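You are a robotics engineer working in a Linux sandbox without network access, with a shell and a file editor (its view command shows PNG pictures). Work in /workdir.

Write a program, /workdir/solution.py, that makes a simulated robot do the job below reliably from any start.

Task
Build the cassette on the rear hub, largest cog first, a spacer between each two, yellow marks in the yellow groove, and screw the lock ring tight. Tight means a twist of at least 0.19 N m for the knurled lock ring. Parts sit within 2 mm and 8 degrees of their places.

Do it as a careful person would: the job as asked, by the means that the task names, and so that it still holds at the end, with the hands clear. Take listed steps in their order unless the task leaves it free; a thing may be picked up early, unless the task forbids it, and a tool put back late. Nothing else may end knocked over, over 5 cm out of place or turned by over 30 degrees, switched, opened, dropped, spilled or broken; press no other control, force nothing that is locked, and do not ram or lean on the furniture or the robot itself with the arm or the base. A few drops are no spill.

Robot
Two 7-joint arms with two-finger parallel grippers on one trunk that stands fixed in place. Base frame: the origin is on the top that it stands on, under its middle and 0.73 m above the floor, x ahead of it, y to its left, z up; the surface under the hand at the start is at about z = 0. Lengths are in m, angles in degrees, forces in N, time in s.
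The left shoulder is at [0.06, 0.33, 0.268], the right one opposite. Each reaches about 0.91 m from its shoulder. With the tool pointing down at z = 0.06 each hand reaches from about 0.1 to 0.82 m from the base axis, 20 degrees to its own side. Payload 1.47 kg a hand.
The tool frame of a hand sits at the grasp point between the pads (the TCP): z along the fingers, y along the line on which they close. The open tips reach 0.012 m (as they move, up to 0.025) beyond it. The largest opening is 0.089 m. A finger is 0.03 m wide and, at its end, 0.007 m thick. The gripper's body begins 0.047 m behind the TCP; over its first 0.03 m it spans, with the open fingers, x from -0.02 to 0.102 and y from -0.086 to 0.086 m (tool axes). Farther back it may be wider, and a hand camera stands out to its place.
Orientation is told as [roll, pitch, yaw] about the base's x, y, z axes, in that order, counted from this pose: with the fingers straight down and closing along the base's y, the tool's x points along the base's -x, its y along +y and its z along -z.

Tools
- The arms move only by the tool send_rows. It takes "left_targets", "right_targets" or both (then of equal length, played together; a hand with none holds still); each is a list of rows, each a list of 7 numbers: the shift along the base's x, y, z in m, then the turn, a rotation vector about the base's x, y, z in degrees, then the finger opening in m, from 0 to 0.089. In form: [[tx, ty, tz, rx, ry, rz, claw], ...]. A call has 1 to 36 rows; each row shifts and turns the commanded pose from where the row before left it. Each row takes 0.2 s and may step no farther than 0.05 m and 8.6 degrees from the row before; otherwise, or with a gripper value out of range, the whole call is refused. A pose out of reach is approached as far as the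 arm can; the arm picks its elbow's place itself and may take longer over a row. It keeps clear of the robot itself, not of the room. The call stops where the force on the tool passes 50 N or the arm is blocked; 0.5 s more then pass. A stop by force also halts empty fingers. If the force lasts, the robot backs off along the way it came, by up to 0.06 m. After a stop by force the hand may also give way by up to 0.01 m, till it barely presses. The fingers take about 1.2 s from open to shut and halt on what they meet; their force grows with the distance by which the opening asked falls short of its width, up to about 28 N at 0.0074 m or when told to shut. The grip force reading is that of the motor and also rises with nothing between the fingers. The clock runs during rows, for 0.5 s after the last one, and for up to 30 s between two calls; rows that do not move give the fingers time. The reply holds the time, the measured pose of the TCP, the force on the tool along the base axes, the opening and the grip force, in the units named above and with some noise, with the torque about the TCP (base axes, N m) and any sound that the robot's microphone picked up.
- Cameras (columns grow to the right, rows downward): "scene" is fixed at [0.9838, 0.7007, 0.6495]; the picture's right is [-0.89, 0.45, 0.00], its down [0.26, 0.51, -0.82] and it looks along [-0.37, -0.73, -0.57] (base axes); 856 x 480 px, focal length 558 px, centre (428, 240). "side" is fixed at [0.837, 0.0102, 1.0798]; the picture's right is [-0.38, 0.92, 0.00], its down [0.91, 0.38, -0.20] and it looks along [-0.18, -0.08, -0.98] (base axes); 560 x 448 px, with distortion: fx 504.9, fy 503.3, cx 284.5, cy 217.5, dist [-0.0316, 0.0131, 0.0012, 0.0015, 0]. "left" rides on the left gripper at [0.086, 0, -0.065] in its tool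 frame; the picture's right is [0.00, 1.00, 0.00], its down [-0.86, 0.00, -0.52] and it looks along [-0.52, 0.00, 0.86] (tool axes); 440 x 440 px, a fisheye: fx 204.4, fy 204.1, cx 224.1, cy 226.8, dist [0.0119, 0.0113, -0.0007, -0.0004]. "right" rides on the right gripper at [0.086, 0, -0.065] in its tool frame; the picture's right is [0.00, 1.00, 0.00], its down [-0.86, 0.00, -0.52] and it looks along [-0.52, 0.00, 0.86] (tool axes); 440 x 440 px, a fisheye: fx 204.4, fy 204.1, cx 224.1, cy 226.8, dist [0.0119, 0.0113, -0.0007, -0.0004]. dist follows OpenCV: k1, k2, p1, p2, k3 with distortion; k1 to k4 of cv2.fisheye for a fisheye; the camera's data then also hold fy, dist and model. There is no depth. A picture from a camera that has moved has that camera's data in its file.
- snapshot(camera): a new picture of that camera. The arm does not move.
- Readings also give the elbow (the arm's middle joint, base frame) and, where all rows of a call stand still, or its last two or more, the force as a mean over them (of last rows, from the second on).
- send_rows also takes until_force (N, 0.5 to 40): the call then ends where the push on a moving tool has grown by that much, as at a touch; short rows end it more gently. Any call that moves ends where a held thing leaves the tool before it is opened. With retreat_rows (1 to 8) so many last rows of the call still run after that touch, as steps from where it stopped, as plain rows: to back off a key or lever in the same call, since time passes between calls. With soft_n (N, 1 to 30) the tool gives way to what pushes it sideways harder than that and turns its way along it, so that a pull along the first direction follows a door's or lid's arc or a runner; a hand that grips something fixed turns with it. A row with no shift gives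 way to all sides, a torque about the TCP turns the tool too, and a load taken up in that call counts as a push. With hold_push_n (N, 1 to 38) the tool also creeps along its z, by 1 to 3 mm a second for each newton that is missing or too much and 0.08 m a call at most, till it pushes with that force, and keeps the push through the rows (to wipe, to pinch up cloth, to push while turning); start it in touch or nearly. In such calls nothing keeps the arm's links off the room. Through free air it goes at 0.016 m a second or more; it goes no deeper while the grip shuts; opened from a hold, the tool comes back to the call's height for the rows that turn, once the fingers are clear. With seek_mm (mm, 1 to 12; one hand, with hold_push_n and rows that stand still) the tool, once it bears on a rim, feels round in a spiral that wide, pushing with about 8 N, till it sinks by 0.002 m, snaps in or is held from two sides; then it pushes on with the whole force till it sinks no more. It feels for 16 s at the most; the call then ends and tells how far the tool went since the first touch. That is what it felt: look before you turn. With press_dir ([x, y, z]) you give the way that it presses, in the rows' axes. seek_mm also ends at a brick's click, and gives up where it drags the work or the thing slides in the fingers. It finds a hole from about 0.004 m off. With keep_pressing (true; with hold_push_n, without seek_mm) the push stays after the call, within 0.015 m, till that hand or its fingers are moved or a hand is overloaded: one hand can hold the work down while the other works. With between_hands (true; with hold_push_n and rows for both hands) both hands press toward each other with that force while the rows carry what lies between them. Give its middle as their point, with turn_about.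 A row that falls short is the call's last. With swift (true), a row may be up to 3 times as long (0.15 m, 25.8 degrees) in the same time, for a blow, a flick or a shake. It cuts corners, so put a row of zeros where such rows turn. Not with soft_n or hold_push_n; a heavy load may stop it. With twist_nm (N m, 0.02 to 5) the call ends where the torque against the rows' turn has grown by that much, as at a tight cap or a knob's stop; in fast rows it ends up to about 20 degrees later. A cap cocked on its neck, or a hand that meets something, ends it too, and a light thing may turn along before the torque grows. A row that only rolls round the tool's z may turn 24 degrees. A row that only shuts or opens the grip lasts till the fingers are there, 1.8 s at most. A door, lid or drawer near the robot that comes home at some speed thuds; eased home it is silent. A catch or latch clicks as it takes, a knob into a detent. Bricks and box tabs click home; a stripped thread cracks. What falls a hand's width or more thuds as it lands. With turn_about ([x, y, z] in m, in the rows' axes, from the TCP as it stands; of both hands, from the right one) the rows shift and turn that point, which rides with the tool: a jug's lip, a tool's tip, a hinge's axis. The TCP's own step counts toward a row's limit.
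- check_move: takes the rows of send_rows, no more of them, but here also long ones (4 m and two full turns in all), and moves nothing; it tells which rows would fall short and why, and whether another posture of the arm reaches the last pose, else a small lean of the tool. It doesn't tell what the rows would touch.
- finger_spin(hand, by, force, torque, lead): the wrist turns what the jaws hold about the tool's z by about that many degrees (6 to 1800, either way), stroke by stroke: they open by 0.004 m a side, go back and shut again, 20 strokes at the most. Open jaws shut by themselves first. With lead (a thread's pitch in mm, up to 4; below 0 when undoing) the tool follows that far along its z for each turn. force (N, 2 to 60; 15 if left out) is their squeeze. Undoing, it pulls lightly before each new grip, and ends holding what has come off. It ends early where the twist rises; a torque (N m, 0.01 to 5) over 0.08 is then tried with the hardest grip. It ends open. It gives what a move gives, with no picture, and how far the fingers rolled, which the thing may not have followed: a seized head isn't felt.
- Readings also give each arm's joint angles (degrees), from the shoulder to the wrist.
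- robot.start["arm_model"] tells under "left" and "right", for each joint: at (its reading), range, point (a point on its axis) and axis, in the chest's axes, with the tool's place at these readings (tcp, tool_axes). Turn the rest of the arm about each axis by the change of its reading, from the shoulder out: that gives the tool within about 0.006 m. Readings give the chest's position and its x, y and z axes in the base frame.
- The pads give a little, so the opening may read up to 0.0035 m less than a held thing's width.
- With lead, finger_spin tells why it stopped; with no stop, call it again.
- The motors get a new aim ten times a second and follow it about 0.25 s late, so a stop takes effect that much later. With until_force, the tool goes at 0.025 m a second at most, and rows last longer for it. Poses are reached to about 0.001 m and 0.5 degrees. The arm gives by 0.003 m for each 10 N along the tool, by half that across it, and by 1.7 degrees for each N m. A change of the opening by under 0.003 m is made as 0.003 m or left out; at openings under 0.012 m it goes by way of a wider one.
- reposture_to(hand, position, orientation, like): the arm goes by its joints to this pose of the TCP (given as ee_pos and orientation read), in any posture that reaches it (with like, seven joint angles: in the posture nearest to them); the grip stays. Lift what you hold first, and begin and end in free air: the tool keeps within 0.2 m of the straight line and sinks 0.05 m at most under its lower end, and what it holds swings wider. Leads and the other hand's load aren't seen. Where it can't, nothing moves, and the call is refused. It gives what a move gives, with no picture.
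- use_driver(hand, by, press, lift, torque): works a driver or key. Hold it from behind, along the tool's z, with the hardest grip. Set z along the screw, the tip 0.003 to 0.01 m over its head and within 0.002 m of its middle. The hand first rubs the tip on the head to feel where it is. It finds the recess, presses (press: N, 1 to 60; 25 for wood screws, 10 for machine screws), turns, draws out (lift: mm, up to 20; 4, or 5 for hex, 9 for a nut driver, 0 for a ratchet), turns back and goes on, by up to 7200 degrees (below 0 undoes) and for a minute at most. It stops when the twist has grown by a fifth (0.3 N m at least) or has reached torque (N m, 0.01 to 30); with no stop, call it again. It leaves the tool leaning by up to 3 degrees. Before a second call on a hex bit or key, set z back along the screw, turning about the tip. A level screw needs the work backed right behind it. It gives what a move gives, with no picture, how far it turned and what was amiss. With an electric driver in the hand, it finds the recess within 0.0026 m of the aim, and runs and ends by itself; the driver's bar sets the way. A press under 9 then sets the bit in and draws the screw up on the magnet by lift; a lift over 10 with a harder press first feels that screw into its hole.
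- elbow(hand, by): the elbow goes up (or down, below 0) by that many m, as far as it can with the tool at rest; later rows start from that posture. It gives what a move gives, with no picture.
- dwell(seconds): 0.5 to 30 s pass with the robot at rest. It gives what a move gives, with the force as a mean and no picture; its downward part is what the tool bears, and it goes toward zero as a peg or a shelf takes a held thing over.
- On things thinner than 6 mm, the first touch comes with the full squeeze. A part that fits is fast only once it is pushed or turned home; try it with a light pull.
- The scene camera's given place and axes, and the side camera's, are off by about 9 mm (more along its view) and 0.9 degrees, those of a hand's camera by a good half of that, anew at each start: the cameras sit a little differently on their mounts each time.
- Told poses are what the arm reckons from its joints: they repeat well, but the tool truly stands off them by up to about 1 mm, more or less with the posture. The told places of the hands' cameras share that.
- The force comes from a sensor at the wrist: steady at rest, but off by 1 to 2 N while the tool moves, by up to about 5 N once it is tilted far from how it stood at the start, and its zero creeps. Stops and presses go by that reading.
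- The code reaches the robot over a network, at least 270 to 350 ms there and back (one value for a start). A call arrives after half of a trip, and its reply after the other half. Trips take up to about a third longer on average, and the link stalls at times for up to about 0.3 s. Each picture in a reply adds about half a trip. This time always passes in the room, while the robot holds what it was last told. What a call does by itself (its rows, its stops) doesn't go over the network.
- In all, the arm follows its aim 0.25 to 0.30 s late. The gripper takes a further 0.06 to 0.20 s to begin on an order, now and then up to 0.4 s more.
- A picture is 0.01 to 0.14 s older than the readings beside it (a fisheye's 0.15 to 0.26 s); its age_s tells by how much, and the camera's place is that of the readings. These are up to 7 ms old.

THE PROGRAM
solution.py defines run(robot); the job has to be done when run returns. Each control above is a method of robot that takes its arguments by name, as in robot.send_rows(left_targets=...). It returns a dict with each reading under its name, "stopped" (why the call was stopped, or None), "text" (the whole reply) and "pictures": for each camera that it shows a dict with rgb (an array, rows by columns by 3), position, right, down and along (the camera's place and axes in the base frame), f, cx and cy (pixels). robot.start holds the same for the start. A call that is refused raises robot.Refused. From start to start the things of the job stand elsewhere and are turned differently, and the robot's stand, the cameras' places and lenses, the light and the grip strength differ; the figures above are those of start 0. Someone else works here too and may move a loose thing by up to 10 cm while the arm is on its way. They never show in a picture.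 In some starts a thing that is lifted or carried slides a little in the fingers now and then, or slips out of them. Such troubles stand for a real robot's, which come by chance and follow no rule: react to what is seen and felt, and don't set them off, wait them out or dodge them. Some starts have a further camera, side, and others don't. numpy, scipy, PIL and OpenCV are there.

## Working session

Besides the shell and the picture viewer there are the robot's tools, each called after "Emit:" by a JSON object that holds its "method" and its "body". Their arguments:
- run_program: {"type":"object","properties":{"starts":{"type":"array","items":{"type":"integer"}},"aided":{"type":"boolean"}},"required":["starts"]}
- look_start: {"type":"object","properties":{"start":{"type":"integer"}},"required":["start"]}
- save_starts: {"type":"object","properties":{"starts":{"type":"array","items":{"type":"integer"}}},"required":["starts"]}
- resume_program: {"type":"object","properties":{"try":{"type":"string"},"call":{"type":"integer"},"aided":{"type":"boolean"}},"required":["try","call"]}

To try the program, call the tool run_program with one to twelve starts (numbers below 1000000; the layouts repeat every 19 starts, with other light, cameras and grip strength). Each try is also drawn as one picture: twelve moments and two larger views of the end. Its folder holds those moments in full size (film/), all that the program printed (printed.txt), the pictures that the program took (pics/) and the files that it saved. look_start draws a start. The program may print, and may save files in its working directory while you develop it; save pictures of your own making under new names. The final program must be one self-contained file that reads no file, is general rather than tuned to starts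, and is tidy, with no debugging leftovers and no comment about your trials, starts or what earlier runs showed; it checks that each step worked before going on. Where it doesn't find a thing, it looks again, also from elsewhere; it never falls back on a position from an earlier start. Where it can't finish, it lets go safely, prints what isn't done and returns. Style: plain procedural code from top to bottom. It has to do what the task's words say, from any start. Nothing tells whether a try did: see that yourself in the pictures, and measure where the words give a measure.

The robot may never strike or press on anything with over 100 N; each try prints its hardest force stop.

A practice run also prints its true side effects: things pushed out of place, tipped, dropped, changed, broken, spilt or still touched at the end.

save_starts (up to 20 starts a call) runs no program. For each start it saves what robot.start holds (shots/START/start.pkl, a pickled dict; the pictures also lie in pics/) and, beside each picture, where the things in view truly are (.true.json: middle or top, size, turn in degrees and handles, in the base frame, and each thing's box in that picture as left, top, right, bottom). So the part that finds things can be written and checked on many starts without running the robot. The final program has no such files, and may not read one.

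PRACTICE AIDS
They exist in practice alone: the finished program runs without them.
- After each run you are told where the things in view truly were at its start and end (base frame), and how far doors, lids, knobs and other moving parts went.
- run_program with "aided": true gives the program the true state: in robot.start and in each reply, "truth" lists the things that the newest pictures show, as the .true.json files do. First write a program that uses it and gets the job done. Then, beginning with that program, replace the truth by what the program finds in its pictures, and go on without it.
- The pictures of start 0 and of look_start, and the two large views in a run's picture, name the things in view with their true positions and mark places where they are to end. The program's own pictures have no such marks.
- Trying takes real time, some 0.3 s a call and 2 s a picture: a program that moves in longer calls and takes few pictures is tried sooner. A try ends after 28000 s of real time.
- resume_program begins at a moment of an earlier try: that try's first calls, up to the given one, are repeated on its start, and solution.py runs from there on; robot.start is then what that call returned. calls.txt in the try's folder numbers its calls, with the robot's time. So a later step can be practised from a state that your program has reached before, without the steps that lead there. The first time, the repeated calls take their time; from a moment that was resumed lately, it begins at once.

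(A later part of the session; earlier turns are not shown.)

```bash
cd /workdir && cat src/m.py | sed -n 1,520p
```

```text
from v1 import *
SIDE = {"left": 1, "right": -1}
OTHER = {"left": "right", "right": "left"}
TOOL_DOWN = np.diag([-1.0, 1.0, -1.0])
POSTURE = [-20, 8, 15, 100, 0, 73, 0]
ARM_LENGTH = 0.637
CAMERA_OUT = 0.086
OPENINGS = [0, 0.02, 0.04, 0.05, 0.06, 0.07, 0.089]
FINGER_REACH = [0.0247, 0.0253, 0.0243, 0.0232, 0.0213, 0.0188, 0.0125]
WIDEST_RIM = 0.08
PINCH_PITCH = 25
TRAVEL = 0.18
TRAY_TOP, PEG_REST, HUB_SHOULDER, HUB_TOP = 0.009, 0.021, 0.0922, 0.128
ORDER = [part for pair in zip(COGS, (*SPACERS, "lock ring")) for part in pair]
SEAT = {part: HUB_SHOULDER + 0.0047 * (k // 2) + 0.0018 * (k % 2) for k, part in enumerate(ORDER[:-1])} | {"lock ring": HUB_TOP}
rig = {}


def note(*words):
    pass


def frame(x, z):
    return np.column_stack([x, np.cross(z, x), z])


def downward(camera_side, pitch=0):
    return turn(-pitch * heading(camera_side + 90)) @ frame(heading(camera_side), -UP)


def inward(hand):
    return -90 * SIDE[hand]


def finger_reach(opening):
    return float(np.interp(opening, OPENINGS, FINGER_REACH))


def shoulder(hand):
    return np.array([0.06, 0.33 * SIDE[hand], 0.268])


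def stretch(hand, position, pointing=-UP):
    span = position - 0.247 * pointing - shoulder(hand)
    along = span @ pointing
    return np.hypot(along, np.linalg.norm(span - along * pointing) - 0.076)


def bearing(hand, position):
    return azimuth(position - shoulder(hand))


def can_reach(hand, position, tool):
    wrist = wrap(swing_and_twist(tool)[3] - bearing(hand, position))
    return stretch(hand, position, tool[:, 2]) < ARM_LENGTH and abs(wrist) < 145


def within_reach(hand, position, pointing=-UP):
    for _ in range(60):
        if stretch(hand, position, pointing) > ARM_LENGTH:
            position = position - 0.005 * heading(bearing(hand, position - 0.247 * pointing))
    return position


def read(hand, name):
    return np.array(rig["reading"][f"{hand}_{name}"])


def pose(hand):
    turned = Rotation.from_euler("xyz", read(hand, "orientation"), degrees=True).as_matrix()
    return read(hand, "ee_pos") + rig["offset"][hand], turned @ TOOL_DOWN


def holding(hand):
    return rig["opening"][hand] == 0 and read(hand, "gripper_width") > 0.0008 and read(hand, "finger_force") > 5


def send(hand, steps, **options):
    for first in range(0, len(steps), 36):
        rows = [[*map(float, step), rig["opening"][hand]] for step in steps[first:first + 36]]
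        rig["reading"] = rig["robot"].send_rows(**{hand + "_targets": rows}, **options)
        if rig["reading"]["stopped"]:
            break
    return rig["reading"]["stopped"]


def swing_and_twist(axes):
    hinge = np.cross(-UP, axes[:, 2])
    sine = np.linalg.norm(hinge)
    swing = hinge / max(sine, 1e-9) * np.degrees(np.arctan2(sine, -axes[2, 2]))
    return np.r_[swing, azimuth(turn(-swing) @ axes[:, 0])]


def path(hand, position, axes, stride):
    here, now = pose(hand)
    start, end = swing_and_twist(now), swing_and_twist(axes)
    wrist = read(hand, "joint angles")[6]
    twist = wrap(end[3] - start[3])
    if abs(twist) > 20:
        sweep = wrap(bearing(hand, position) - bearing(hand, here))
        twist = sweep + SIDE[hand] * (wrap(wrist + SIDE[hand] * (twist - sweep)) - wrist)
    end[3] = start[3] + twist
    angle = np.linalg.norm(end[:3] - start[:3]) + abs(end[3] - start[3])
    count = int(max(1, np.ceil(np.linalg.norm(position - here) / stride), np.ceil(angle / 8.4)))
    turns = [turn(v[:3]) @ downward(v[3]) for v in np.linspace(start, end, count + 1)]
    return [np.r_[(position - here) / count, Rotation.from_matrix(b @ a.T).as_rotvec(degrees=True)] for a, b in zip(turns, turns[1:])]


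def move(hand, position, axes, stride, **options):
    start = pose(hand)[0]
    stopped = send(hand, path(hand, position, axes, stride), **options)
    slipping = "left the tool" in (stopped or "")
    if rig["opening"][hand] == 0 and (slipping or not holding(hand)):
        note("SLIP?", stopped, read(hand, "gripper_width"), read(hand, "finger_force"), pose(hand)[0])
        send(hand, [np.zeros(6)] * 4)
        if not holding(hand):
            rig["let go at"] = (start + pose(hand)[0]) / 2
            raise RuntimeError(f"the part slipped out of the {hand} hand")
    return None if slipping else stopped


def go(hand, position, axes, stride=0.045):
    for _ in range(2):
        stopped = move(hand, position, axes, stride)
        if stopped:
            raise RuntimeError(f"the {hand} arm was stopped ({stopped})")
        here, now = pose(hand)
        if np.linalg.norm(here - position) < 0.004 and Rotation.from_matrix(now @ axes.T).magnitude() < 0.03:
            return
        note("go miss", hand, (here - position) * 1e3, np.degrees(Rotation.from_matrix(now @ axes.T).magnitude()), position, stretch(hand, position, axes[:, 2]))
    if np.linalg.norm(here - position) > 0.015:
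        raise RuntimeError(f"the {hand} arm does not reach {position.round(2)}")


def feel(hand, position, axes, force, stride=0.004):
    return move(hand, position, axes, stride, until_force=force)


def grip(hand, opening):
    rig["opening"][hand] = float(opening)
    send(hand, [np.zeros(6)])
    return float(read(hand, "gripper_width"))


def look(hand):
    view = make_view(rig["robot"].snapshot(camera=hand)["pictures"][hand])
    view["position"] += rig["offset"][hand]
    return mounted(view, rig["mount"][hand])


def rise(hand, z):
    position, tool = pose(hand)
    if position[2] < z - 0.005:
        go(hand, within_reach(hand, at_height(position, z), tool[:, 2]), tool)


def settle(hand, position):
    rig["reading"] = rig["robot"].reposture_to(hand=hand, position=list(position), orientation=[0, 0, 180], like=POSTURE)


def park(hand):
    position = np.array([0.56, 0.40 * SIDE[hand], 0.28])
    if np.linalg.norm(pose(hand)[0] - position) > 0.01:
        rise(hand, 0.22)
        go(hand, position, downward(0))
        if np.abs(read(hand, "joint angles") - POSTURE).max() > 25:
            settle(hand, position)


def hover(hand, position, tool):
    park(OTHER[hand])
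    rise(hand, TRAVEL)
    go(hand, within_reach(hand, position, tool[:, 2]), tool)


def look_from(hand, position, side):
    hover(hand, position, downward(side))
    return look(hand)


def placed(grasp, origin, axes):
    return origin + axes @ grasp[0], axes @ grasp[1]


def held(hand, origin, axes):
    position, tool = pose(hand)
    return axes.T @ (position - origin), axes.T @ tool


def carried(hand, grasp):
    position, tool = pose(hand)
    axes = tool @ grasp[1].T
    return position - axes @ grasp[0], axes


def seat_axes():
    return turn(rig["groove"] * UP)


def overview(hand):
    return look_from(hand, np.array([0.58, 0.25 * SIDE[hand], 0.28]), 0)


def survey_hub(hand, slack):
    for attempt in range(5):
        first = overview(hand) if attempt % 2 == 0 else look_from(hand, np.array([0.6, 0.05 * SIDE[hand], 0.28]), 0)
        _, centre, _ = search([first], PLATE, np.array([0.55, 0.05, 0]), LEVEL, 0.3, range(0, 90, 6), 0.003)[0]
        views = [look_from(hand, np.maximum(centre + offset, [0.35, -1, 0]), side)
                 for offset, side in (([-0.07, 0, 0.24], 0), ([0, 0, TRAVEL], 0), ([0, 0, TRAVEL], 90), ([0, 0, TRAVEL], -90))]
        quality, mount, centre, groove = fit_hub(views + [first], centre, slack, bool(rig["fitted"]))
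        note("hub survey", hand, quality, mount * [1e3, 1e3, 1e3, 1, 1, 1], centre * 1e3, groove)
        if quality > 0.25:
            return mount, centre, groove
    raise RuntimeError("the hub is not found")


def calibrate():
    for _ in range(3):
        rig["mount"] = dict.fromkeys(SIDE, np.zeros(6))
        left_mount, rig["hub"], rig["groove"] = survey_hub("left", 1)
        right_mount, centre, groove = survey_hub("right", 1)
        if np.linalg.norm(centre - rig["hub"]) < 0.006 and abs(wrap(groove - rig["groove"])) < 2:
            rig["mount"] = {"left": left_mount, "right": right_mount}
            rig["offset"]["right"] = rig["hub"] - centre
            return
    raise RuntimeError("the two hands do not agree on where the hub is")


def refind_hub(hand):
    before = rig["hub"]
    _, rig["hub"], rig["groove"] = survey_hub(hand, 0.001)
    return np.linalg.norm(rig["hub"] - before) > 0.005


def see_hub(view):
    _, centre, axes = search([view], HUB_END, rig["hub"], seat_axes(), 0.003, grain=0.0005)[0]
    quality, centre, _ = refine([view], HUB_END, centre, axes, [0.001, 0.001, 1e-5, 0.001, 0.001, 0.01])
    note("hub", quality, (centre - rig["hub"]) * 1e3)
    return centre if quality > 0.5 else None


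def look_at_hub(hand, tool):
    for attempt in range(3):
        hover(hand, at_height(rig["hub"] - CAMERA_OUT * heading(azimuth(tool[:, 0])), TRAVEL), tool)
        view = look(hand)
        hub = see_hub(view)
        if hub is not None:
            return view, hub
        if attempt and not moved:
            break
        moved = refind_hub(OTHER[hand] if holding(hand) else hand)
    return view, rig["hub"]


def survey_rack():
    _, centre, axes = search([overview("right")], RACK, np.array([0.55, -0.25, 0]), LEVEL, 0.2, range(-60, 60, 4), 0.0025)[0]
    views = [look_from("right", np.maximum(centre + axes @ [along, -0.04, TRAVEL], [0.42, -1, 0]), azimuth(axes[:, 1])) for along in (0.11, 0, -0.11)]
    _, centre, axes = search(views[1:2], RACK, centre, axes, 0.025, range(-6, 7, 2), 0.0015)[0]

    def behind_cogs(eye, points):
        along = (points - centre) @ axes[:, 0]
        eye_along = (eye - centre) @ axes[:, 0] - along + wrap(along, 0.052)
        return (wrap(along, 0.052) * eye_along < 0) & (np.abs(eye_along) > 0.012)
    _, centre, axes = refine(views, RACK, centre, axes, [0.003, 0.003, 0.0001, 0.01, 0.01, 2], (4, 3, 2, 1.5), behind_cogs)
    face = frame(axes[:, 1], axes[:, 0])
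    slots = [centre + 0.052 * k * axes[:, 0] for k in range(-3, 4)]
    oblique = [[view for view in views if abs((view["position"] - slot) @ axes[:, 0]) > 0.06] or views for slot in slots]
    found = [[search(seen, COGS[teeth], at_height(slot, tip_radius(teeth) + 0.0075), face, 0.005, range(0, 360, 2), 0.001)[0]
              for teeth in UPRIGHT] for slot, seen in zip(slots, oblique)]
    for slot, size in zip(*linear_sum_assignment([[-score for score, _, _ in row] for row in found])):
        rig["places"][UPRIGHT[size]] = refine(oblique[slot], COGS[UPRIGHT[size]], *found[slot][size][1:], [0.002, 0.002, 0.002, 0.5, 1, 3])[1:]
        rig["fixtures"].append(patch(at_height(slots[slot], 0.02), axes, 0.0055, 0.038))


def survey_pegs():
    view = look_from("right", np.array([0.5, -0.13, 0.2]), 0)
    bore = np.vstack([outline(circle(0.0172), 0.001, ANY, 0, 0.002), outline(circle(0.0145), 0.001, YELLOW, 0, 0.002)])
    spots = search([view], bore, np.array([0.55, -0.2, PEG_REST + 0.001]), LEVEL, 0.22, grain=0.0015, count=6)
    found = [[search([view], COGS[teeth], spot, LEVEL, 0.004, range(0, 360, 4), 0.001)[0] for teeth in FLAT] for _, spot, _ in spots]
    for spot, size in zip(*linear_sum_assignment([[-score for score, _, _ in row] for row in found])):
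        rig["places"][FLAT[size]] = found[spot][size][1:]
    view = overview("left")
    found = search([view], SPACER, np.array([0.55, 0.28, PEG_REST + 0.0015]), LEVEL, 0.25, grain=0.0015, count=len(SPACERS))
    rig["places"].update(zip(SPACERS, sorted(((origin, axes) for _, origin, axes in found), key=lambda place: place[0][1])))
    rig["places"]["lock ring"] = search([view], RING, np.array([0.55, 0.28, TRAY_TOP + 0.004]), LEVEL, 0.25, grain=0.0015)[0][1:]
    for origin, _ in map(rig["places"].get, FLAT + SPACERS):
        rig["fixtures"] += [disc(at_height(origin, PEG_REST + 0.003), 0.014), disc(at_height(origin, PEG_REST), 0.018)]
    rig["homes"] = {part: origin for part, (origin, _) in rig["places"].items() if part not in UPRIGHT}


def inspect(spot):
    hand = "left" if spot[1] > rig["hub"][1] - 0.03 else "right"
    middle = np.array([max(spot[0], 0.46), spot[1] + 0.05 * SIDE[hand], TRAVEL])
    rig["opening"][hand] = 0.07
    return [look_from(hand, middle + [along, 0, 0], inward(hand)) for along in (-0.08, 0.08)]


def belongs_to_another(part, point):
    return any(np.linalg.norm(origin + axes @ landmark(other) - point) < 0.012 for other, (origin, axes) in rig["places"].items() if other != part)


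def recognise(views, part, spot):
    seeds = yellow_marks(views, spot, 0.09, 8) if part in COGS else round_spots(views, part, spot, 0.08, 6)
    for seed in [seed for seed in seeds if not belongs_to_another(part, seed)][:4]:
        quality, origin, axes = pose_around(views, part, seed)
        note("  seed", part, seed * 1e3, quality, origin * 1e3, tilt(axes))
        in_stack = np.linalg.norm((origin - rig["hub"])[:2]) < 0.004 and origin[2] < SEAT[part] - 0.002
        if quality > (0.36 if part in COGS else 0.5) and not in_stack and not belongs_to_another(part, origin + axes @ landmark(part)):
            rivals = [teeth for teeth in COGS if part in COGS and teeth != part]
            if all(match(views, teeth, origin, axes, 0.002, 3, 0.003, 3)[0] < quality for teeth in rivals):
                return origin, axes
    return None


def find(part):
    origin, axes = rig["places"][part]
    views = inspect(origin)
    quality, *place = match(views, part, origin, axes, 0.01, 15, 0.002, 2)
    note("find", part, quality, (place[0] - origin) * 1e3, tilt(place[1]))
    likely = quality > (0.3 if tilt(axes) > 85 else 0.5 if part in COGS else 0.7)
    if likely and (quality > 0.7 or not rig["mishaps"]):
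        return place
    place = recognise(views, part, origin) or likely and place
    start = origin if rig["let go at"] is None else rig["let go at"]
    grid = [np.array([x, y, 0]) for x in (0.42, 0.55, 0.68) for y in np.arange(-0.52, 0.53, 0.13)]
    for spot in [start, *sorted(grid, key=lambda spot: np.linalg.norm((spot - start)[:2]))]:
        place = place or recognise(inspect(spot), part, spot)
    if not place:
        raise LookupError("it is nowhere to be seen")
    return place


def patch(origin, axes, half_x, half_y, step=0.003):
    x, y = np.meshgrid(*(np.linspace(-half, half, int(2 * half / step) + 2) for half in (half_x, half_y)))
    return origin + x.reshape(-1, 1) * axes[:, 0] + y.reshape(-1, 1) * axes[:, 1]


def disc(origin, radius, axes=LEVEL):
    points = patch(origin, axes, radius, radius)
    return points[np.linalg.norm(points - origin, axis=1) <= radius]


def obstacles(part):
    hub = rig["hub"]
    tiers = [(0.03, z) for z in np.arange(0.02, 0.091, 0.01)] + [(0.0175, 0.11), (0.0175, HUB_TOP), (0.006, 0.136)]
    tiers += [(RADIUS[other], SEAT[other] + THICKNESS[other]) for other in rig["fitted"]]
    return np.vstack([*rig["fixtures"], patch(at_height(hub, 0.01), seat_axes(), 0.065, 0.065), *(disc(at_height(hub, z), radius) for radius, z in tiers),
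                      *(origin + SHAPES[other][:, :3] @ axes.T for other, (origin, axes) in rig["places"].items() if other != part)])


def headroom(points, position, tool, width, opening):
    x, y, z = ((points - position) @ tool).T
    y, tips, rooms = np.abs(y), finger_reach(width), []
    for margin in (0.0005, 0.004):
        for x0, x1, y0, y1, front in ((-0.015, 0.015, width / 2, opening / 2 + 0.007, tips), (-0.018, 0.018, width / 2, opening / 2 + 0.03, tips - 0.03),
                                      (-0.02, 0.102, 0, 0.086, -0.047), (-0.05, 0.11, 0, 0.086, -0.077)):
            under = (x > x0 - margin) & (x < x1 + margin) & (y > y0 - margin) & (y < y1 + margin)
            rooms.append(np.min(z[under] - front, initial=0.002))
    return 0.8 * min(rooms[:4]) + 0.2 * min(rooms[4:])


def choose_grip(part, origin, axes, options, width, opening):
    floor = np.clip(origin[2] - RADIUS[part] * np.sin(np.radians(tilt(axes))) - THICKNESS[part] / 2, 0, TRAY_TOP)
    points = np.vstack([obstacles(part), patch(at_height(origin, floor), LEVEL, 0.15, 0.15, 0.004)])
    points = points[np.linalg.norm(points - origin, axis=1) < 0.25]
    ranked = []
    for hand, grasp, drawback in options:
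        position, tool = placed(grasp, origin, axes)
        if all(can_reach(hand, position - back * tool[:, 2], tool) for back in (0, 0.05)):
            tried = sum(np.linalg.norm(position - before) < 0.015 and abs(tool[:, 1] @ closing) > 0.9 for before, closing in rig["tried"])
            ranked.append((headroom(points, position, tool, width, opening) - drawback - 0.0015 * tried, hand, grasp))
    if not ranked or best_of(ranked)[0] < -0.045:
        raise RuntimeError("neither hand can get at it")
    score, hand, grasp = best_of(ranked)
    position, tool = placed(grasp, origin, axes)
    rig["tried"].append((position, tool[:, 1]))
    note("grip", hand, score * 1e3, azimuth(tool[:, 0]), tilt(tool))
    return hand, grasp


def approach(hand, position, tool, opening):
    before = position - 0.05 * tool[:, 2]
    rig["opening"][hand] = opening
    hover(hand, at_height(before, max(before[2], TRAVEL + 0.01)), tool)
    note("elbow", read(hand, "elbow")[2], read(hand, "joint angles"))
    if read(hand, "elbow")[2] < 0.36:
        raise RuntimeError("the elbow hangs too low")
    if feel(hand, before, tool, 10):
        raise RuntimeError("the hand met something on its way to the part")


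def move_in(hand, position, tool, leeway):
    stopped = feel(hand, position, tool, 6)
    short = (position - pose(hand)[0]) @ tool[:, 2]
    note("moved in", short * 1e3, bool(stopped))
    if not stopped and short > 0.001:
        feel(hand, position, tool, 6)
    elif short > leeway:
        raise RuntimeError("the fingers met something beside the part")


def touch_down(hand, position, tool, width):
    move_in(hand, position + 0.008 * UP, tool, 0.002)
    feel(hand, position - 0.008 * UP, tool, 2.5, 0.0012)
    note("touched", (pose(hand)[0] - position) * 1e3)
    if pose(hand)[0][2] > position[2] + 0.002:
        raise RuntimeError("the fingers met something beside the part")
    sinking = (finger_reach(rig["opening"][hand]) - finger_reach(width)) * tool[2, 2]
    send(hand, [np.r_[(sinking - 0.001) * UP, 0, 0, 0], np.zeros(6)])


def close_on(hand, origin, axes, width):
    got = grip(hand, 0)
    note("closed", hand, got, read(hand, "force"))
    if abs(got - width) > 0.005 or not holding(hand):
        grip(hand, min(width + 0.02, 0.089))
        raise RuntimeError("the fingers did not get the part")
    rig["grasp"][hand] = held(hand, origin, axes)
    return rig["grasp"][hand]


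def lift(hand, clearance):
    position, tool = pose(hand)
    if feel(hand, position + 0.025 * UP, tool, 15):
        raise RuntimeError("the part is stuck")
    rise(hand, TRAVEL + clearance)


def face_grip(teeth, angle, camera_side):
    depth = max(0.0215, tip_radius(teeth) - 0.022)
    return heading(angle) * (depth + finger_reach(0)), frame(heading(angle + 90 * camera_side), -heading(angle))


def taking_grip(teeth, grasp):
    giver, sense = azimuth(grasp[0]), -np.sign(np.cross(grasp[0], grasp[1][:, 0])[2])
    apart = np.clip(sense * wrap(95 - rig["groove"] - giver), 102, 115)
    return face_grip(teeth, giver + sense * apart, sense)


def approach_side(grasp):
    return wrap(rig["groove"] + azimuth(grasp[0]))


def pick_by_faces(teeth, origin, axes):
    top, options = azimuth(axes.T @ UP), []
    for lean in range(-88, 89, 4) if rig["mishaps"] else range(-40, 41, 4):
        for grasp in (face_grip(teeth, top + lean, camera_side) for camera_side in (1, -1)):
            astray = abs(wrap(approach_side(taking_grip(teeth, grasp)) - 95))
            options.append(("right", grasp, 0.00002 * abs(lean) + 0.00005 * min(astray, 20) + 0.006 * (astray > 16)))
            options.append(("left", grasp, 0.00002 * abs(lean) + 0.01))
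    hand, grasp = choose_grip(teeth, origin, axes, options, 0.002, 0.022)
    approach(hand, *placed(grasp, origin, axes), 0.022)
    move_in(hand, *placed(grasp, origin, axes), 0.008)
    grasp = close_on(hand, origin, axes, 0.002)
    lift(hand, 0.1)
    return hand, grasp


def edge_grip(part, angle, camera_side, pitch, width, overhang):
    tool = downward(angle + camera_side, pitch)
    depth = THICKNESS[part] / 2 + overhang
    tips = heading(angle) * (RADIUS[part] - width / 2) - depth * UP
    if pitch:
        tips += 0.015 * tool[:, 0] - depth / np.tan(np.radians(2 * pitch)) * heading(angle + camera_side)
    return tips - finger_reach(width) * tool[:, 2], tool


def overhang_of(hand, part, grasp):
    tips = grasp[0] + finger_reach(float(read(hand, "gripper_width"))) * grasp[1][:, 2]
    return 0.015 * abs(grasp[1][2, 0]) - tips[2] - THICKNESS[part] / 2


def fitting_axes(hand, part, grasp):
    if part in COGS:
        return seat_axes()
    side = inward(hand) if tilt(grasp[1]) < 10 else bearing(hand, rig["hub"])
    return turn((side - azimuth(grasp[1][:, 0])) * UP)


def can_fit(hand, part, grasp):
    position, tool = placed(grasp, at_height(rig["hub"], 0.15), fitting_axes(hand, part, grasp))
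    return can_reach(hand, position, tool) and can_reach(hand, at_height(rig["hub"] - 0.06 * heading(azimuth(tool[:, 0])), TRAVEL), tool)


def pick_from_above(part, origin, axes):
    if axes[2, 2] < 0:
        axes = axes @ np.diag([1, -1, -1])
    lying = tilt(axes) < 4 and origin[2] < PEG_REST - 0.005 and part != "lock ring"
    if lying:
        axes = turn(azimuth(axes[:, 0]) * UP)
    by_rim = part not in COGS or 2 * RADIUS[part] <= WIDEST_RIM and not lying
    width = 2 * RADIUS[part] if by_rim else RADIUS[part] - 0.0175
    opening = min(width + (0.014 if by_rim and not lying else 0.008), 0.089)
    overhang = -0.001 if part == "lock ring" else 0 if lying else 0.004 if not by_rim or part in ORDER[-3:] else 0.005
    pitches = [PINCH_PITCH] if not by_rim else [0, PINCH_PITCH] if part in COGS else [0]
    options = []
    for angle in (np.arange(part) + 0.5) * 360 / part if part in COGS else range(0, 180, 10):
        for grasp in (edge_grip(part, angle, camera_side, pitch, width, overhang) for camera_side in (90, -90) for pitch in pitches):
            for hand in SIDE:
                sides = [azimuth(turned @ grasp[1][:, 0]) for turned in ([axes, seat_axes()] if part in COGS else [axes])]
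                awkward = sum(abs(wrap(side - inward(hand) / 2)) ** 2 for side in sides) / 180 ** 2 + tilt(grasp[1]) / 15
                options.append((hand, grasp, 0.001 * awkward + 0.002 * stretch(hand, origin) + 0.005 * (not can_fit(hand, part, grasp))))
    hand, grasp = choose_grip(part, origin, axes, options, width, opening)
    approach(hand, *placed(grasp, origin, axes), opening)
    quality, seen, seen_axes = match([look(hand)], part, origin, axes, 0.005, 3, 0.0003, 0.1)
    note("before grip", quality, (seen - origin) * 1e3, "lying" * int(lying))
    if quality < 0.25:
        raise RuntimeError("the part is no longer there")
    if lying:
        touch_down(hand, *placed(grasp, seen, axes), width)
    else:
        move_in(hand, *placed(grasp, seen, axes), 0.003)
    grasp = close_on(hand, seen, seen_axes, width)
    lift(hand, 0.01 + 2 * RADIUS[part] * np.sin(np.radians(tilt(axes))))
    return hand, grasp


def free_spot(hand, part):
    points, fixtures = obstacles(part)[::3, :2], np.vstack(rig["fixtures"])
    takers = [taker for taker in SIDE if stretch(taker, at_height(rig["hub"], 0.17)) < ARM_LENGTH] or SIDE
```

```bash
cd /workdir && cat src/m.py | sed -n 520,840p
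```

```text
    takers = [taker for taker in SIDE if stretch(taker, at_height(rig["hub"], 0.17)) < ARM_LENGTH] or SIDE
    ranked = []
    for x in np.arange(0.42, 0.61, 0.02):
        for y in np.arange(fixtures[:, 1].min() - 0.14, fixtures[:, 1].max() + 0.14, 0.02):
            spot = np.array([x, y, 0.1])
            if stretch(hand, spot) < ARM_LENGTH - 0.01:
                room = min(np.linalg.norm(points - spot[:2], axis=1).min() - RADIUS[part], 0.07)
                useful = any(stretch(taker, spot) < ARM_LENGTH - 0.01 for taker in takers)
                ranked.append((room + 0.1 * useful - 0.05 * np.linalg.norm((spot - pose(hand)[0])[:2]), at_height(spot, THICKNESS[part] / 2)))
    return best_of(ranked)[1]


def set_down(hand, part, for_other_hand=False):
    width, grasp, home = float(read(hand, "gripper_width")), rig["grasp"][hand], rig["homes"].get(part)
    hanging = tilt(grasp[1]) > 60
    at_home = home is not None and not hanging and not for_other_hand and stretch(hand, at_height(home, 0.1)) < ARM_LENGTH
    spot = home if at_home else free_spot(hand, part)
    if hanging:
        position, tool = spot + [-0.025, 0, 0.015], downward(inward(hand)) @ turn([45 * SIDE[hand], 0, 0])
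    else:
        side = bearing(hand, spot) if at_home or tilt(grasp[1]) > 10 else azimuth(spot - rig["hub"])
        position, tool = placed(grasp, spot, turn((side - azimuth(grasp[1][:, 0])) * UP))
    note("set down", hand, spot)
    rise(hand, TRAVEL + 0.06)
    hover(hand, at_height(position, TRAVEL + 0.06), tool)
    go(hand, position + (0.125 if hanging else 0.04) * UP, tool)
    feel(hand, position, tool, 4)
    rig["places"][part], rig["let go at"] = (spot, LEVEL), None
    grip(hand, min(width + (0.03 if hanging else 0.008), 0.089))
    withdraw(hand)


def withdraw(hand):
    position, tool = pose(hand)
    if position[2] < TRAVEL or tool[2, 2] > -0.9:
        feel(hand, position - 0.05 * tool[:, 2], tool, 20)
    rise(hand, TRAVEL)


def free_hands(part):
    if holding("left") and holding("right"):
        grip("right", float(read("right", "gripper_width")) + 0.01)
    for hand in sorted(SIDE, key=lambda hand: (holding(hand), hand == "left")):
        if holding(hand):
            set_down(hand, part)
        else:
            if rig["opening"][hand] == 0:
                grip(hand, min(float(read(hand, "gripper_width")) + 0.012, 0.089))
            withdraw(hand)
            park(hand)


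def see_in_hand(view, hand, part, grasp):
    origin, axes = carried(hand, grasp)
    quality, seen, seen_axes = match([view], part, origin, axes, 0.008, 15, 0.001, 3)
    note("in hand", quality, pose(hand)[1].T @ (seen - origin) * 1e3, pose(hand)[1].T @ Rotation.from_matrix(seen_axes @ axes.T).as_rotvec(degrees=True))
    if quality < 0.4 or tilt(seen_axes) > 20:
        raise RuntimeError("the part does not sit straight in the fingers")
    if tilt(axes.T @ seen_axes) < 3:
        seen_axes = axes @ turn(azimuth(axes.T @ seen_axes[:, 0]) * UP)
    rig["grasp"][hand] = held(hand, seen, seen_axes)
    return rig["grasp"][hand]


def slide_on(hand, part, grasp, hub, axes, release, miss):
    def at(bottom):
        position, tool = placed(grasp, at_height(hub, bottom + THICKNESS[part] / 2), axes)
        return position + miss, tool

    def lower_to(bottom, force, stride):
        stopped = feel(hand, *at(bottom), force, stride)
        reached = carried(hand, grasp)[0][2] - THICKNESS[part] / 2
        note("lower", bottom * 1e3, reached * 1e3, bool(stopped), read(hand, "force"))
        return reached
    go(hand, *at(HUB_TOP + 0.02))
    go(hand, *at(HUB_TOP + 0.009), 0.004)
    if lower_to(max(release - 0.001, HUB_TOP - 0.008), 3, 0.0012) < max(HUB_TOP - 0.0035, release + 0.001):
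        if release > HUB_TOP - 0.007 or lower_to(release - 0.001, 6, 0.003) < release + 0.003:
            rig["places"][part], rig["let go at"] = (at_height(rig["hub"], HUB_TOP), axes), rig["hub"]
            return True
    if feel(hand, *at(HUB_TOP + 0.014), 20):
        raise RuntimeError("the part is stuck on the hub")
    return False


def fit_from_above(hand, part, grasp):
    by_rim = read(hand, "gripper_width") > RADIUS[part]
    for miss in (0, 0, 1, -1, 2, -2):
        tool = fitting_axes(hand, part, grasp) @ grasp[1]
        view, hub = look_at_hub(hand, tool)
        if not can_fit(hand, part, grasp):
            return set_down(hand, part, True)
        grasp = see_in_hand(view, hand, part, grasp)
        axes, offset = fitting_axes(hand, part, grasp), 0.001 * miss * heading(azimuth(tool[:, 0]))
        overhang = overhang_of(hand, part, grasp)
        release = SEAT[part] + max(0, overhang - 0.003 * (part in COGS)) if by_rim else HUB_TOP + 0.002 + max(0, overhang)
        note("release", overhang * 1e3, release * 1e3)
        if part == "lock ring":
            if set_ring_on(hand, grasp, hub, axes, offset):
                return screw_ring(hand, hub)
        elif slide_on(hand, part, grasp, hub, axes, min(release, HUB_TOP - 0.002) if by_rim else release, offset):
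            grip(hand, min(float(read(hand, "gripper_width")) + (0.01 if by_rim else 0.004), 0.089))
            return rise(hand, TRAVEL)
    raise RuntimeError("the part does not go on the hub")


def set_ring_on(hand, grasp, hub, axes, miss):
    go(hand, *placed(grasp, at_height(hub + miss, 0.16), axes))
    go(hand, *placed(grasp, at_height(hub + miss, 0.146), axes), 0.004)
    stopped = feel(hand, *placed(grasp, at_height(hub + miss, 0.132), axes), 4, 0.0012)
    note("ring set", carried(hand, grasp)[0][2] * 1e3, bool(stopped), read(hand, "force"))
    if carried(hand, grasp)[0][2] < 0.1375:
        rig["places"]["lock ring"] = at_height(rig["hub"], 0.136), LEVEL
        return True
    go(hand, *placed(grasp, at_height(hub, 0.15), axes), 0.004)
    return False


def screw_ring(hand, hub):
    rolled = 0
    while rolled < 3000:
        rig["reading"] = rig["robot"].finger_spin(hand=hand, by=600, lead=1.0, torque=0.3)
        rig["opening"][hand] = 0.05
        rolled += max(abs(rig["reading"]["fingers rolled"]), 30)
        note("spin", rolled, (pose(hand)[0] - hub) * 1e3, rig["reading"]["stopped"])
        if rig["reading"]["stopped"]:
            break
        position, tool = pose(hand)
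        go(hand, at_height(hub, position[2]), tool)
    rig["tight"] = "torque asked for" in (rig["reading"]["stopped"] or "") and rolled > 600
    if not rig["tight"]:
        rig["reading"] = rig["robot"].finger_spin(hand=hand, by=-min(rolled + 360, 1800), lead=-1.0)
    grip(hand, 0.055)
    rise(hand, TRAVEL)


def hand_over(teeth, grasp, left_grasp):
    meeting = at_height(within_reach("right", at_height(rig["hub"], 0.29)), 0.22)
    side = approach_side(left_grasp)
    left_tool, shown = frame(-UP, -heading(side)), downward(side - 90)
    rig["opening"]["left"] = 0.026
    go("left", meeting + 0.14 * heading(side), left_tool)
    go("right", meeting + shown @ grasp[1].T @ grasp[0], shown)
    origin, axes = carried("right", grasp)
    quality, seen, seen_axes = match([look("left")], teeth, origin, axes, 0.022, 36, 0.001, 0.5)
    slid, spun = axes.T @ (seen - origin) * [1, 1, 0], azimuth(axes.T @ seen_axes[:, 0])
    note("shown", quality, slid * 1e3, spun)
    if quality < 0.35:
        raise RuntimeError("the cog is not seen in the right hand")
    grasp = held("right", origin + axes @ slid, axes @ turn(spun * UP))
    go("right", *placed(grasp, meeting, left_tool @ left_grasp[1].T))
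    origin, axes = carried("right", grasp)
    position, tool = placed(left_grasp, origin, axes)
    go("left", position - 0.04 * tool[:, 2], tool)
    move_in("left", position, tool, 0.008)
    left_grasp = close_on("left", origin, axes, 0.002)
    grip("right", 0.03)
    position, tool = pose("right")
    go("right", position - 0.05 * tool[:, 2], tool, 0.02)
    go("right", within_reach("right", at_height(meeting - 0.136 * heading(side), 0.33)), downward(side))
    go("left", *placed(left_grasp, meeting, seat_axes()))
    return left_grasp


def see_over_hub(teeth, grasp):
    for _ in range(3):
        side = approach_side(grasp)
        station = within_reach("right", at_height(rig["hub"] - CAMERA_OUT * heading(side), 0.165))
        if pose("left")[0][2] > TRAVEL:
            go("left", *placed(grasp, at_height(rig["hub"], 0.22), seat_axes()))
        if feel("left", *placed(grasp, at_height(rig["hub"], 0.144), seat_axes()), 10):
            raise RuntimeError("the left hand met something on its way to the hub")
        go("right", station, downward(side))
        view = look("right")
        hub = see_hub(view)
        if hub is not None:
            origin, axes = carried("left", grasp)
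            quality, seen, seen_axes = match([view], teeth, origin, axes, 0.016, 24, 0.002, 0.5)
            note("over", quality, (seen - origin) * 1e3, Rotation.from_matrix(seen_axes @ axes.T).as_rotvec(degrees=True))
            if quality < 0.35:
                raise RuntimeError("the cog is not seen in the left hand")
            spin = azimuth(seen_axes[:, 0]) - azimuth(axes[:, 0])
            return held("left", at_height(rig["hub"] + seen - hub, origin[2]), turn(spin * UP) @ axes)
        park("right")
        refind_hub("right")
        go("right", within_reach("right", at_height(rig["hub"] - 0.136 * heading(side), 0.33)), downward(side))
    raise RuntimeError("the end of the hub is not seen")


def fit_from_side(teeth, grasp):
    release = SEAT[teeth] + (0.009 if rig["fitted"] else 0.001)
    for miss in ((0, 0), (0, 0), (1, 0), (-1, 0), (0, 1), (0, -1)):
        grasp = see_over_hub(teeth, grasp)
        if slide_on("left", teeth, grasp, rig["hub"], seat_axes(), release, 0.0007 * np.r_[miss, 0]):
            position, tool = pose("left")
            rig["opening"]["left"] = 0.012
            go("left", position + 0.005 * UP, tool, 0.002)
            feel("left", position + 0.005 * UP - 0.035 * tool[:, 2], tool, 10)
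            go("left", position + 0.03 * UP - 0.08 * tool[:, 2], tool)
            return
    raise RuntimeError("the cog does not go on the hub")


def press_home(part, origin, axes):
    hand = min(SIDE, key=lambda hand: stretch(hand, origin))
    opening, spin = (0.046, np.clip(wrap(rig["groove"] - azimuth(axes[:, 0])), -120, 120)) if part in COGS else (0.0375, 0)
    middle = bearing(hand, origin)
    side = middle + wrap((azimuth(axes[:, 2]) if tilt(axes) > 3 else 70 * rig["mishaps"]) + 90 + spin / 2 - middle, 180) * (abs(spin) < 60)
    rig["opening"][hand] = opening
    _, hub = look_at_hub(hand, downward(middle))
    start = hub + (origin - rig["hub"]) * (part in COGS)
    seated = at_height(hub, SEAT[part] + THICKNESS[part] + finger_reach(opening))
    hover(hand, at_height(start, TRAVEL), downward(side - spin / 2))
    feel(hand, at_height(start, seated[2] - 0.004), downward(side - spin / 2), 5, 0.002)
    note("press", spin, (pose(hand)[0] - seated) * 1e3)
    if pose(hand)[0][2] > seated[2] + 0.0015:
        slide = path(hand, at_height(hub, pose(hand)[0][2]), downward(side + spin / 2), 0.0005)
        wiggle = [np.r_[0.0005 * heading(angle), 0, 0, 1.2 * np.cos(np.radians(angle / 2))] for angle in range(0, 720, 40)]
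        send(hand, [np.zeros(6)] * 3 + slide + wiggle, hold_push_n=5)
        note(" slid", (pose(hand)[0] - seated) * 1e3, read(hand, "force"), rig["reading"]["stopped"])
        feel(hand, at_height(pose(hand)[0], seated[2] - 0.005), pose(hand)[1], 12, 0.002)
    above_seat = pose(hand)[0][2] - seated[2]
    note("pressed", above_seat * 1e3, read(hand, "force"))
    rise(hand, TRAVEL)
    return abs(above_seat) < 0.0015


def is_seated(part):
    if part == "lock ring":
        return rig["tight"]
    hand = min(SIDE, key=lambda hand: np.linalg.norm(pose(hand)[0] - at_height(rig["hub"], TRAVEL)) + (stretch(hand, rig["hub"]) > ARM_LENGTH))
    side = inward(hand) + (45 * SIDE[hand] if rig["mishaps"] % 2 else 0)
    height = SEAT[part] + THICKNESS[part] / 2
    if part in SPACERS:
        view = look_from(hand, at_height(rig["hub"] - 0.02 * heading(side), TRAVEL), side)
        quality = refine([view], SPACER_RIM, at_height(rig["hub"], height), LEVEL, [0.0008, 0.0008, 0.0005, 0.3, 0.3, 0.001], (3, 2, 1.5, 1.5),
                         lambda eye, points: behind_cylinder(eye, points, rig["hub"], 0.019, height, HUB_TOP + 0.002))[0]
        note("seated", part, quality)
        return quality > 0.6
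    view, hub = look_at_hub(hand, downward(side))
    quality, seen, axes = refine([view], COGS[part], at_height(hub, height), seat_axes(), [0.0007, 0.0007, 0.003, 2, 2, 2], (4, 3, 2, 1.5))
    spin = wrap(azimuth(axes[:, 0]) - rig["groove"])
    note("seated", part, quality, (seen - at_height(hub, height)) * 1e3, tilt(axes), spin)
    return quality > 0.5 and abs(seen[2] - height) < 0.0035 and tilt(axes) < 4 and abs(spin) < 4


def over_hub(point, margin):
    return np.linalg.norm((point - rig["hub"])[:2]) < margin


def mount_part(part):
    if part in SPACERS and rig["let go at"] is not None and over_hub(rig["let go at"], 0.03):
        rig["let go at"] = rig["hub"] + [0.031, 0, 0]
        return press_home(part, rig["hub"], LEVEL) or is_seated(part)
    origin, axes = rig["places"][part] = find(part)
    if part != "lock ring" and over_hub(origin, 0.012) and origin[2] > HUB_SHOULDER and (tilt(axes) < 15 or part in UPRIGHT):
        press_home(part, origin, axes)
    elif part in COGS and tilt(axes) > 36:
        hand, grasp = pick_by_faces(part, origin, axes)
        left_grasp = taking_grip(part, grasp)
        if hand == "left" or part in FLAT or abs(wrap(approach_side(left_grasp) - 95)) > 18:
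            set_down(hand, part)
        else:
            fit_from_side(part, hand_over(part, grasp, left_grasp))
    else:
        hand, grasp = pick_from_above(part, origin, axes)
        if can_fit(hand, part, grasp):
            fit_from_above(hand, part, grasp)
        else:
            set_down(hand, part, True)
    return is_seated(part)


def fit_part(part):
    rig.update({"tried": [], "mishaps": 0, "let go at": None})
    for attempt in range(24):
        try:
            if attempt:
                free_hands(part)
            if attempt and is_seated(part) or mount_part(part):
                rig["fitted"].append(part)
                del rig["places"][part]
                return
            note("MISHAP", part, "not in place")
        except (RuntimeError, rig["robot"].Refused) as mishap:
            note("MISHAP", part, mishap)
        rig["mishaps"] += 1
    raise LookupError("it would not go into its place")


def prepare():
    for hand in SIDE:
        position, axes = pose(hand)
        go(hand, at_height(position + [0.03, 0, 0], max(position[2], 0.37)), axes)
        settle(hand, [0.58, 0.25 * SIDE[hand], 0.28])
    calibrate()
    board = at_height(rig["hub"], 0) - [max(0.09, rig["hub"][0] - 0.4), 0, 0]
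    slope = turn([0, 52, 0])
    rig["fixtures"].append(patch(board - 0.15 * slope[:, 0], slope, 0.15, 0.25, 0.01))
    survey_rack()
    survey_pegs()


def run(robot):
    rig.update(robot=robot, reading=robot.start, opening=dict.fromkeys(SIDE, 0.089), offset=dict.fromkeys(SIDE, np.zeros(3)),
               grasp={}, places={}, fixtures=[], fitted=[], tight=False)
    part = ORDER[0]
    try:
        prepare()
        for part in ORDER:
            fit_part(part)
    except (RuntimeError, LookupError, robot.Refused) as failure:
        print(f"Stopped at {part}: {failure}. Not fitted: {[part for part in ORDER if part not in rig['fitted']]}")
    free_hands(part)
```

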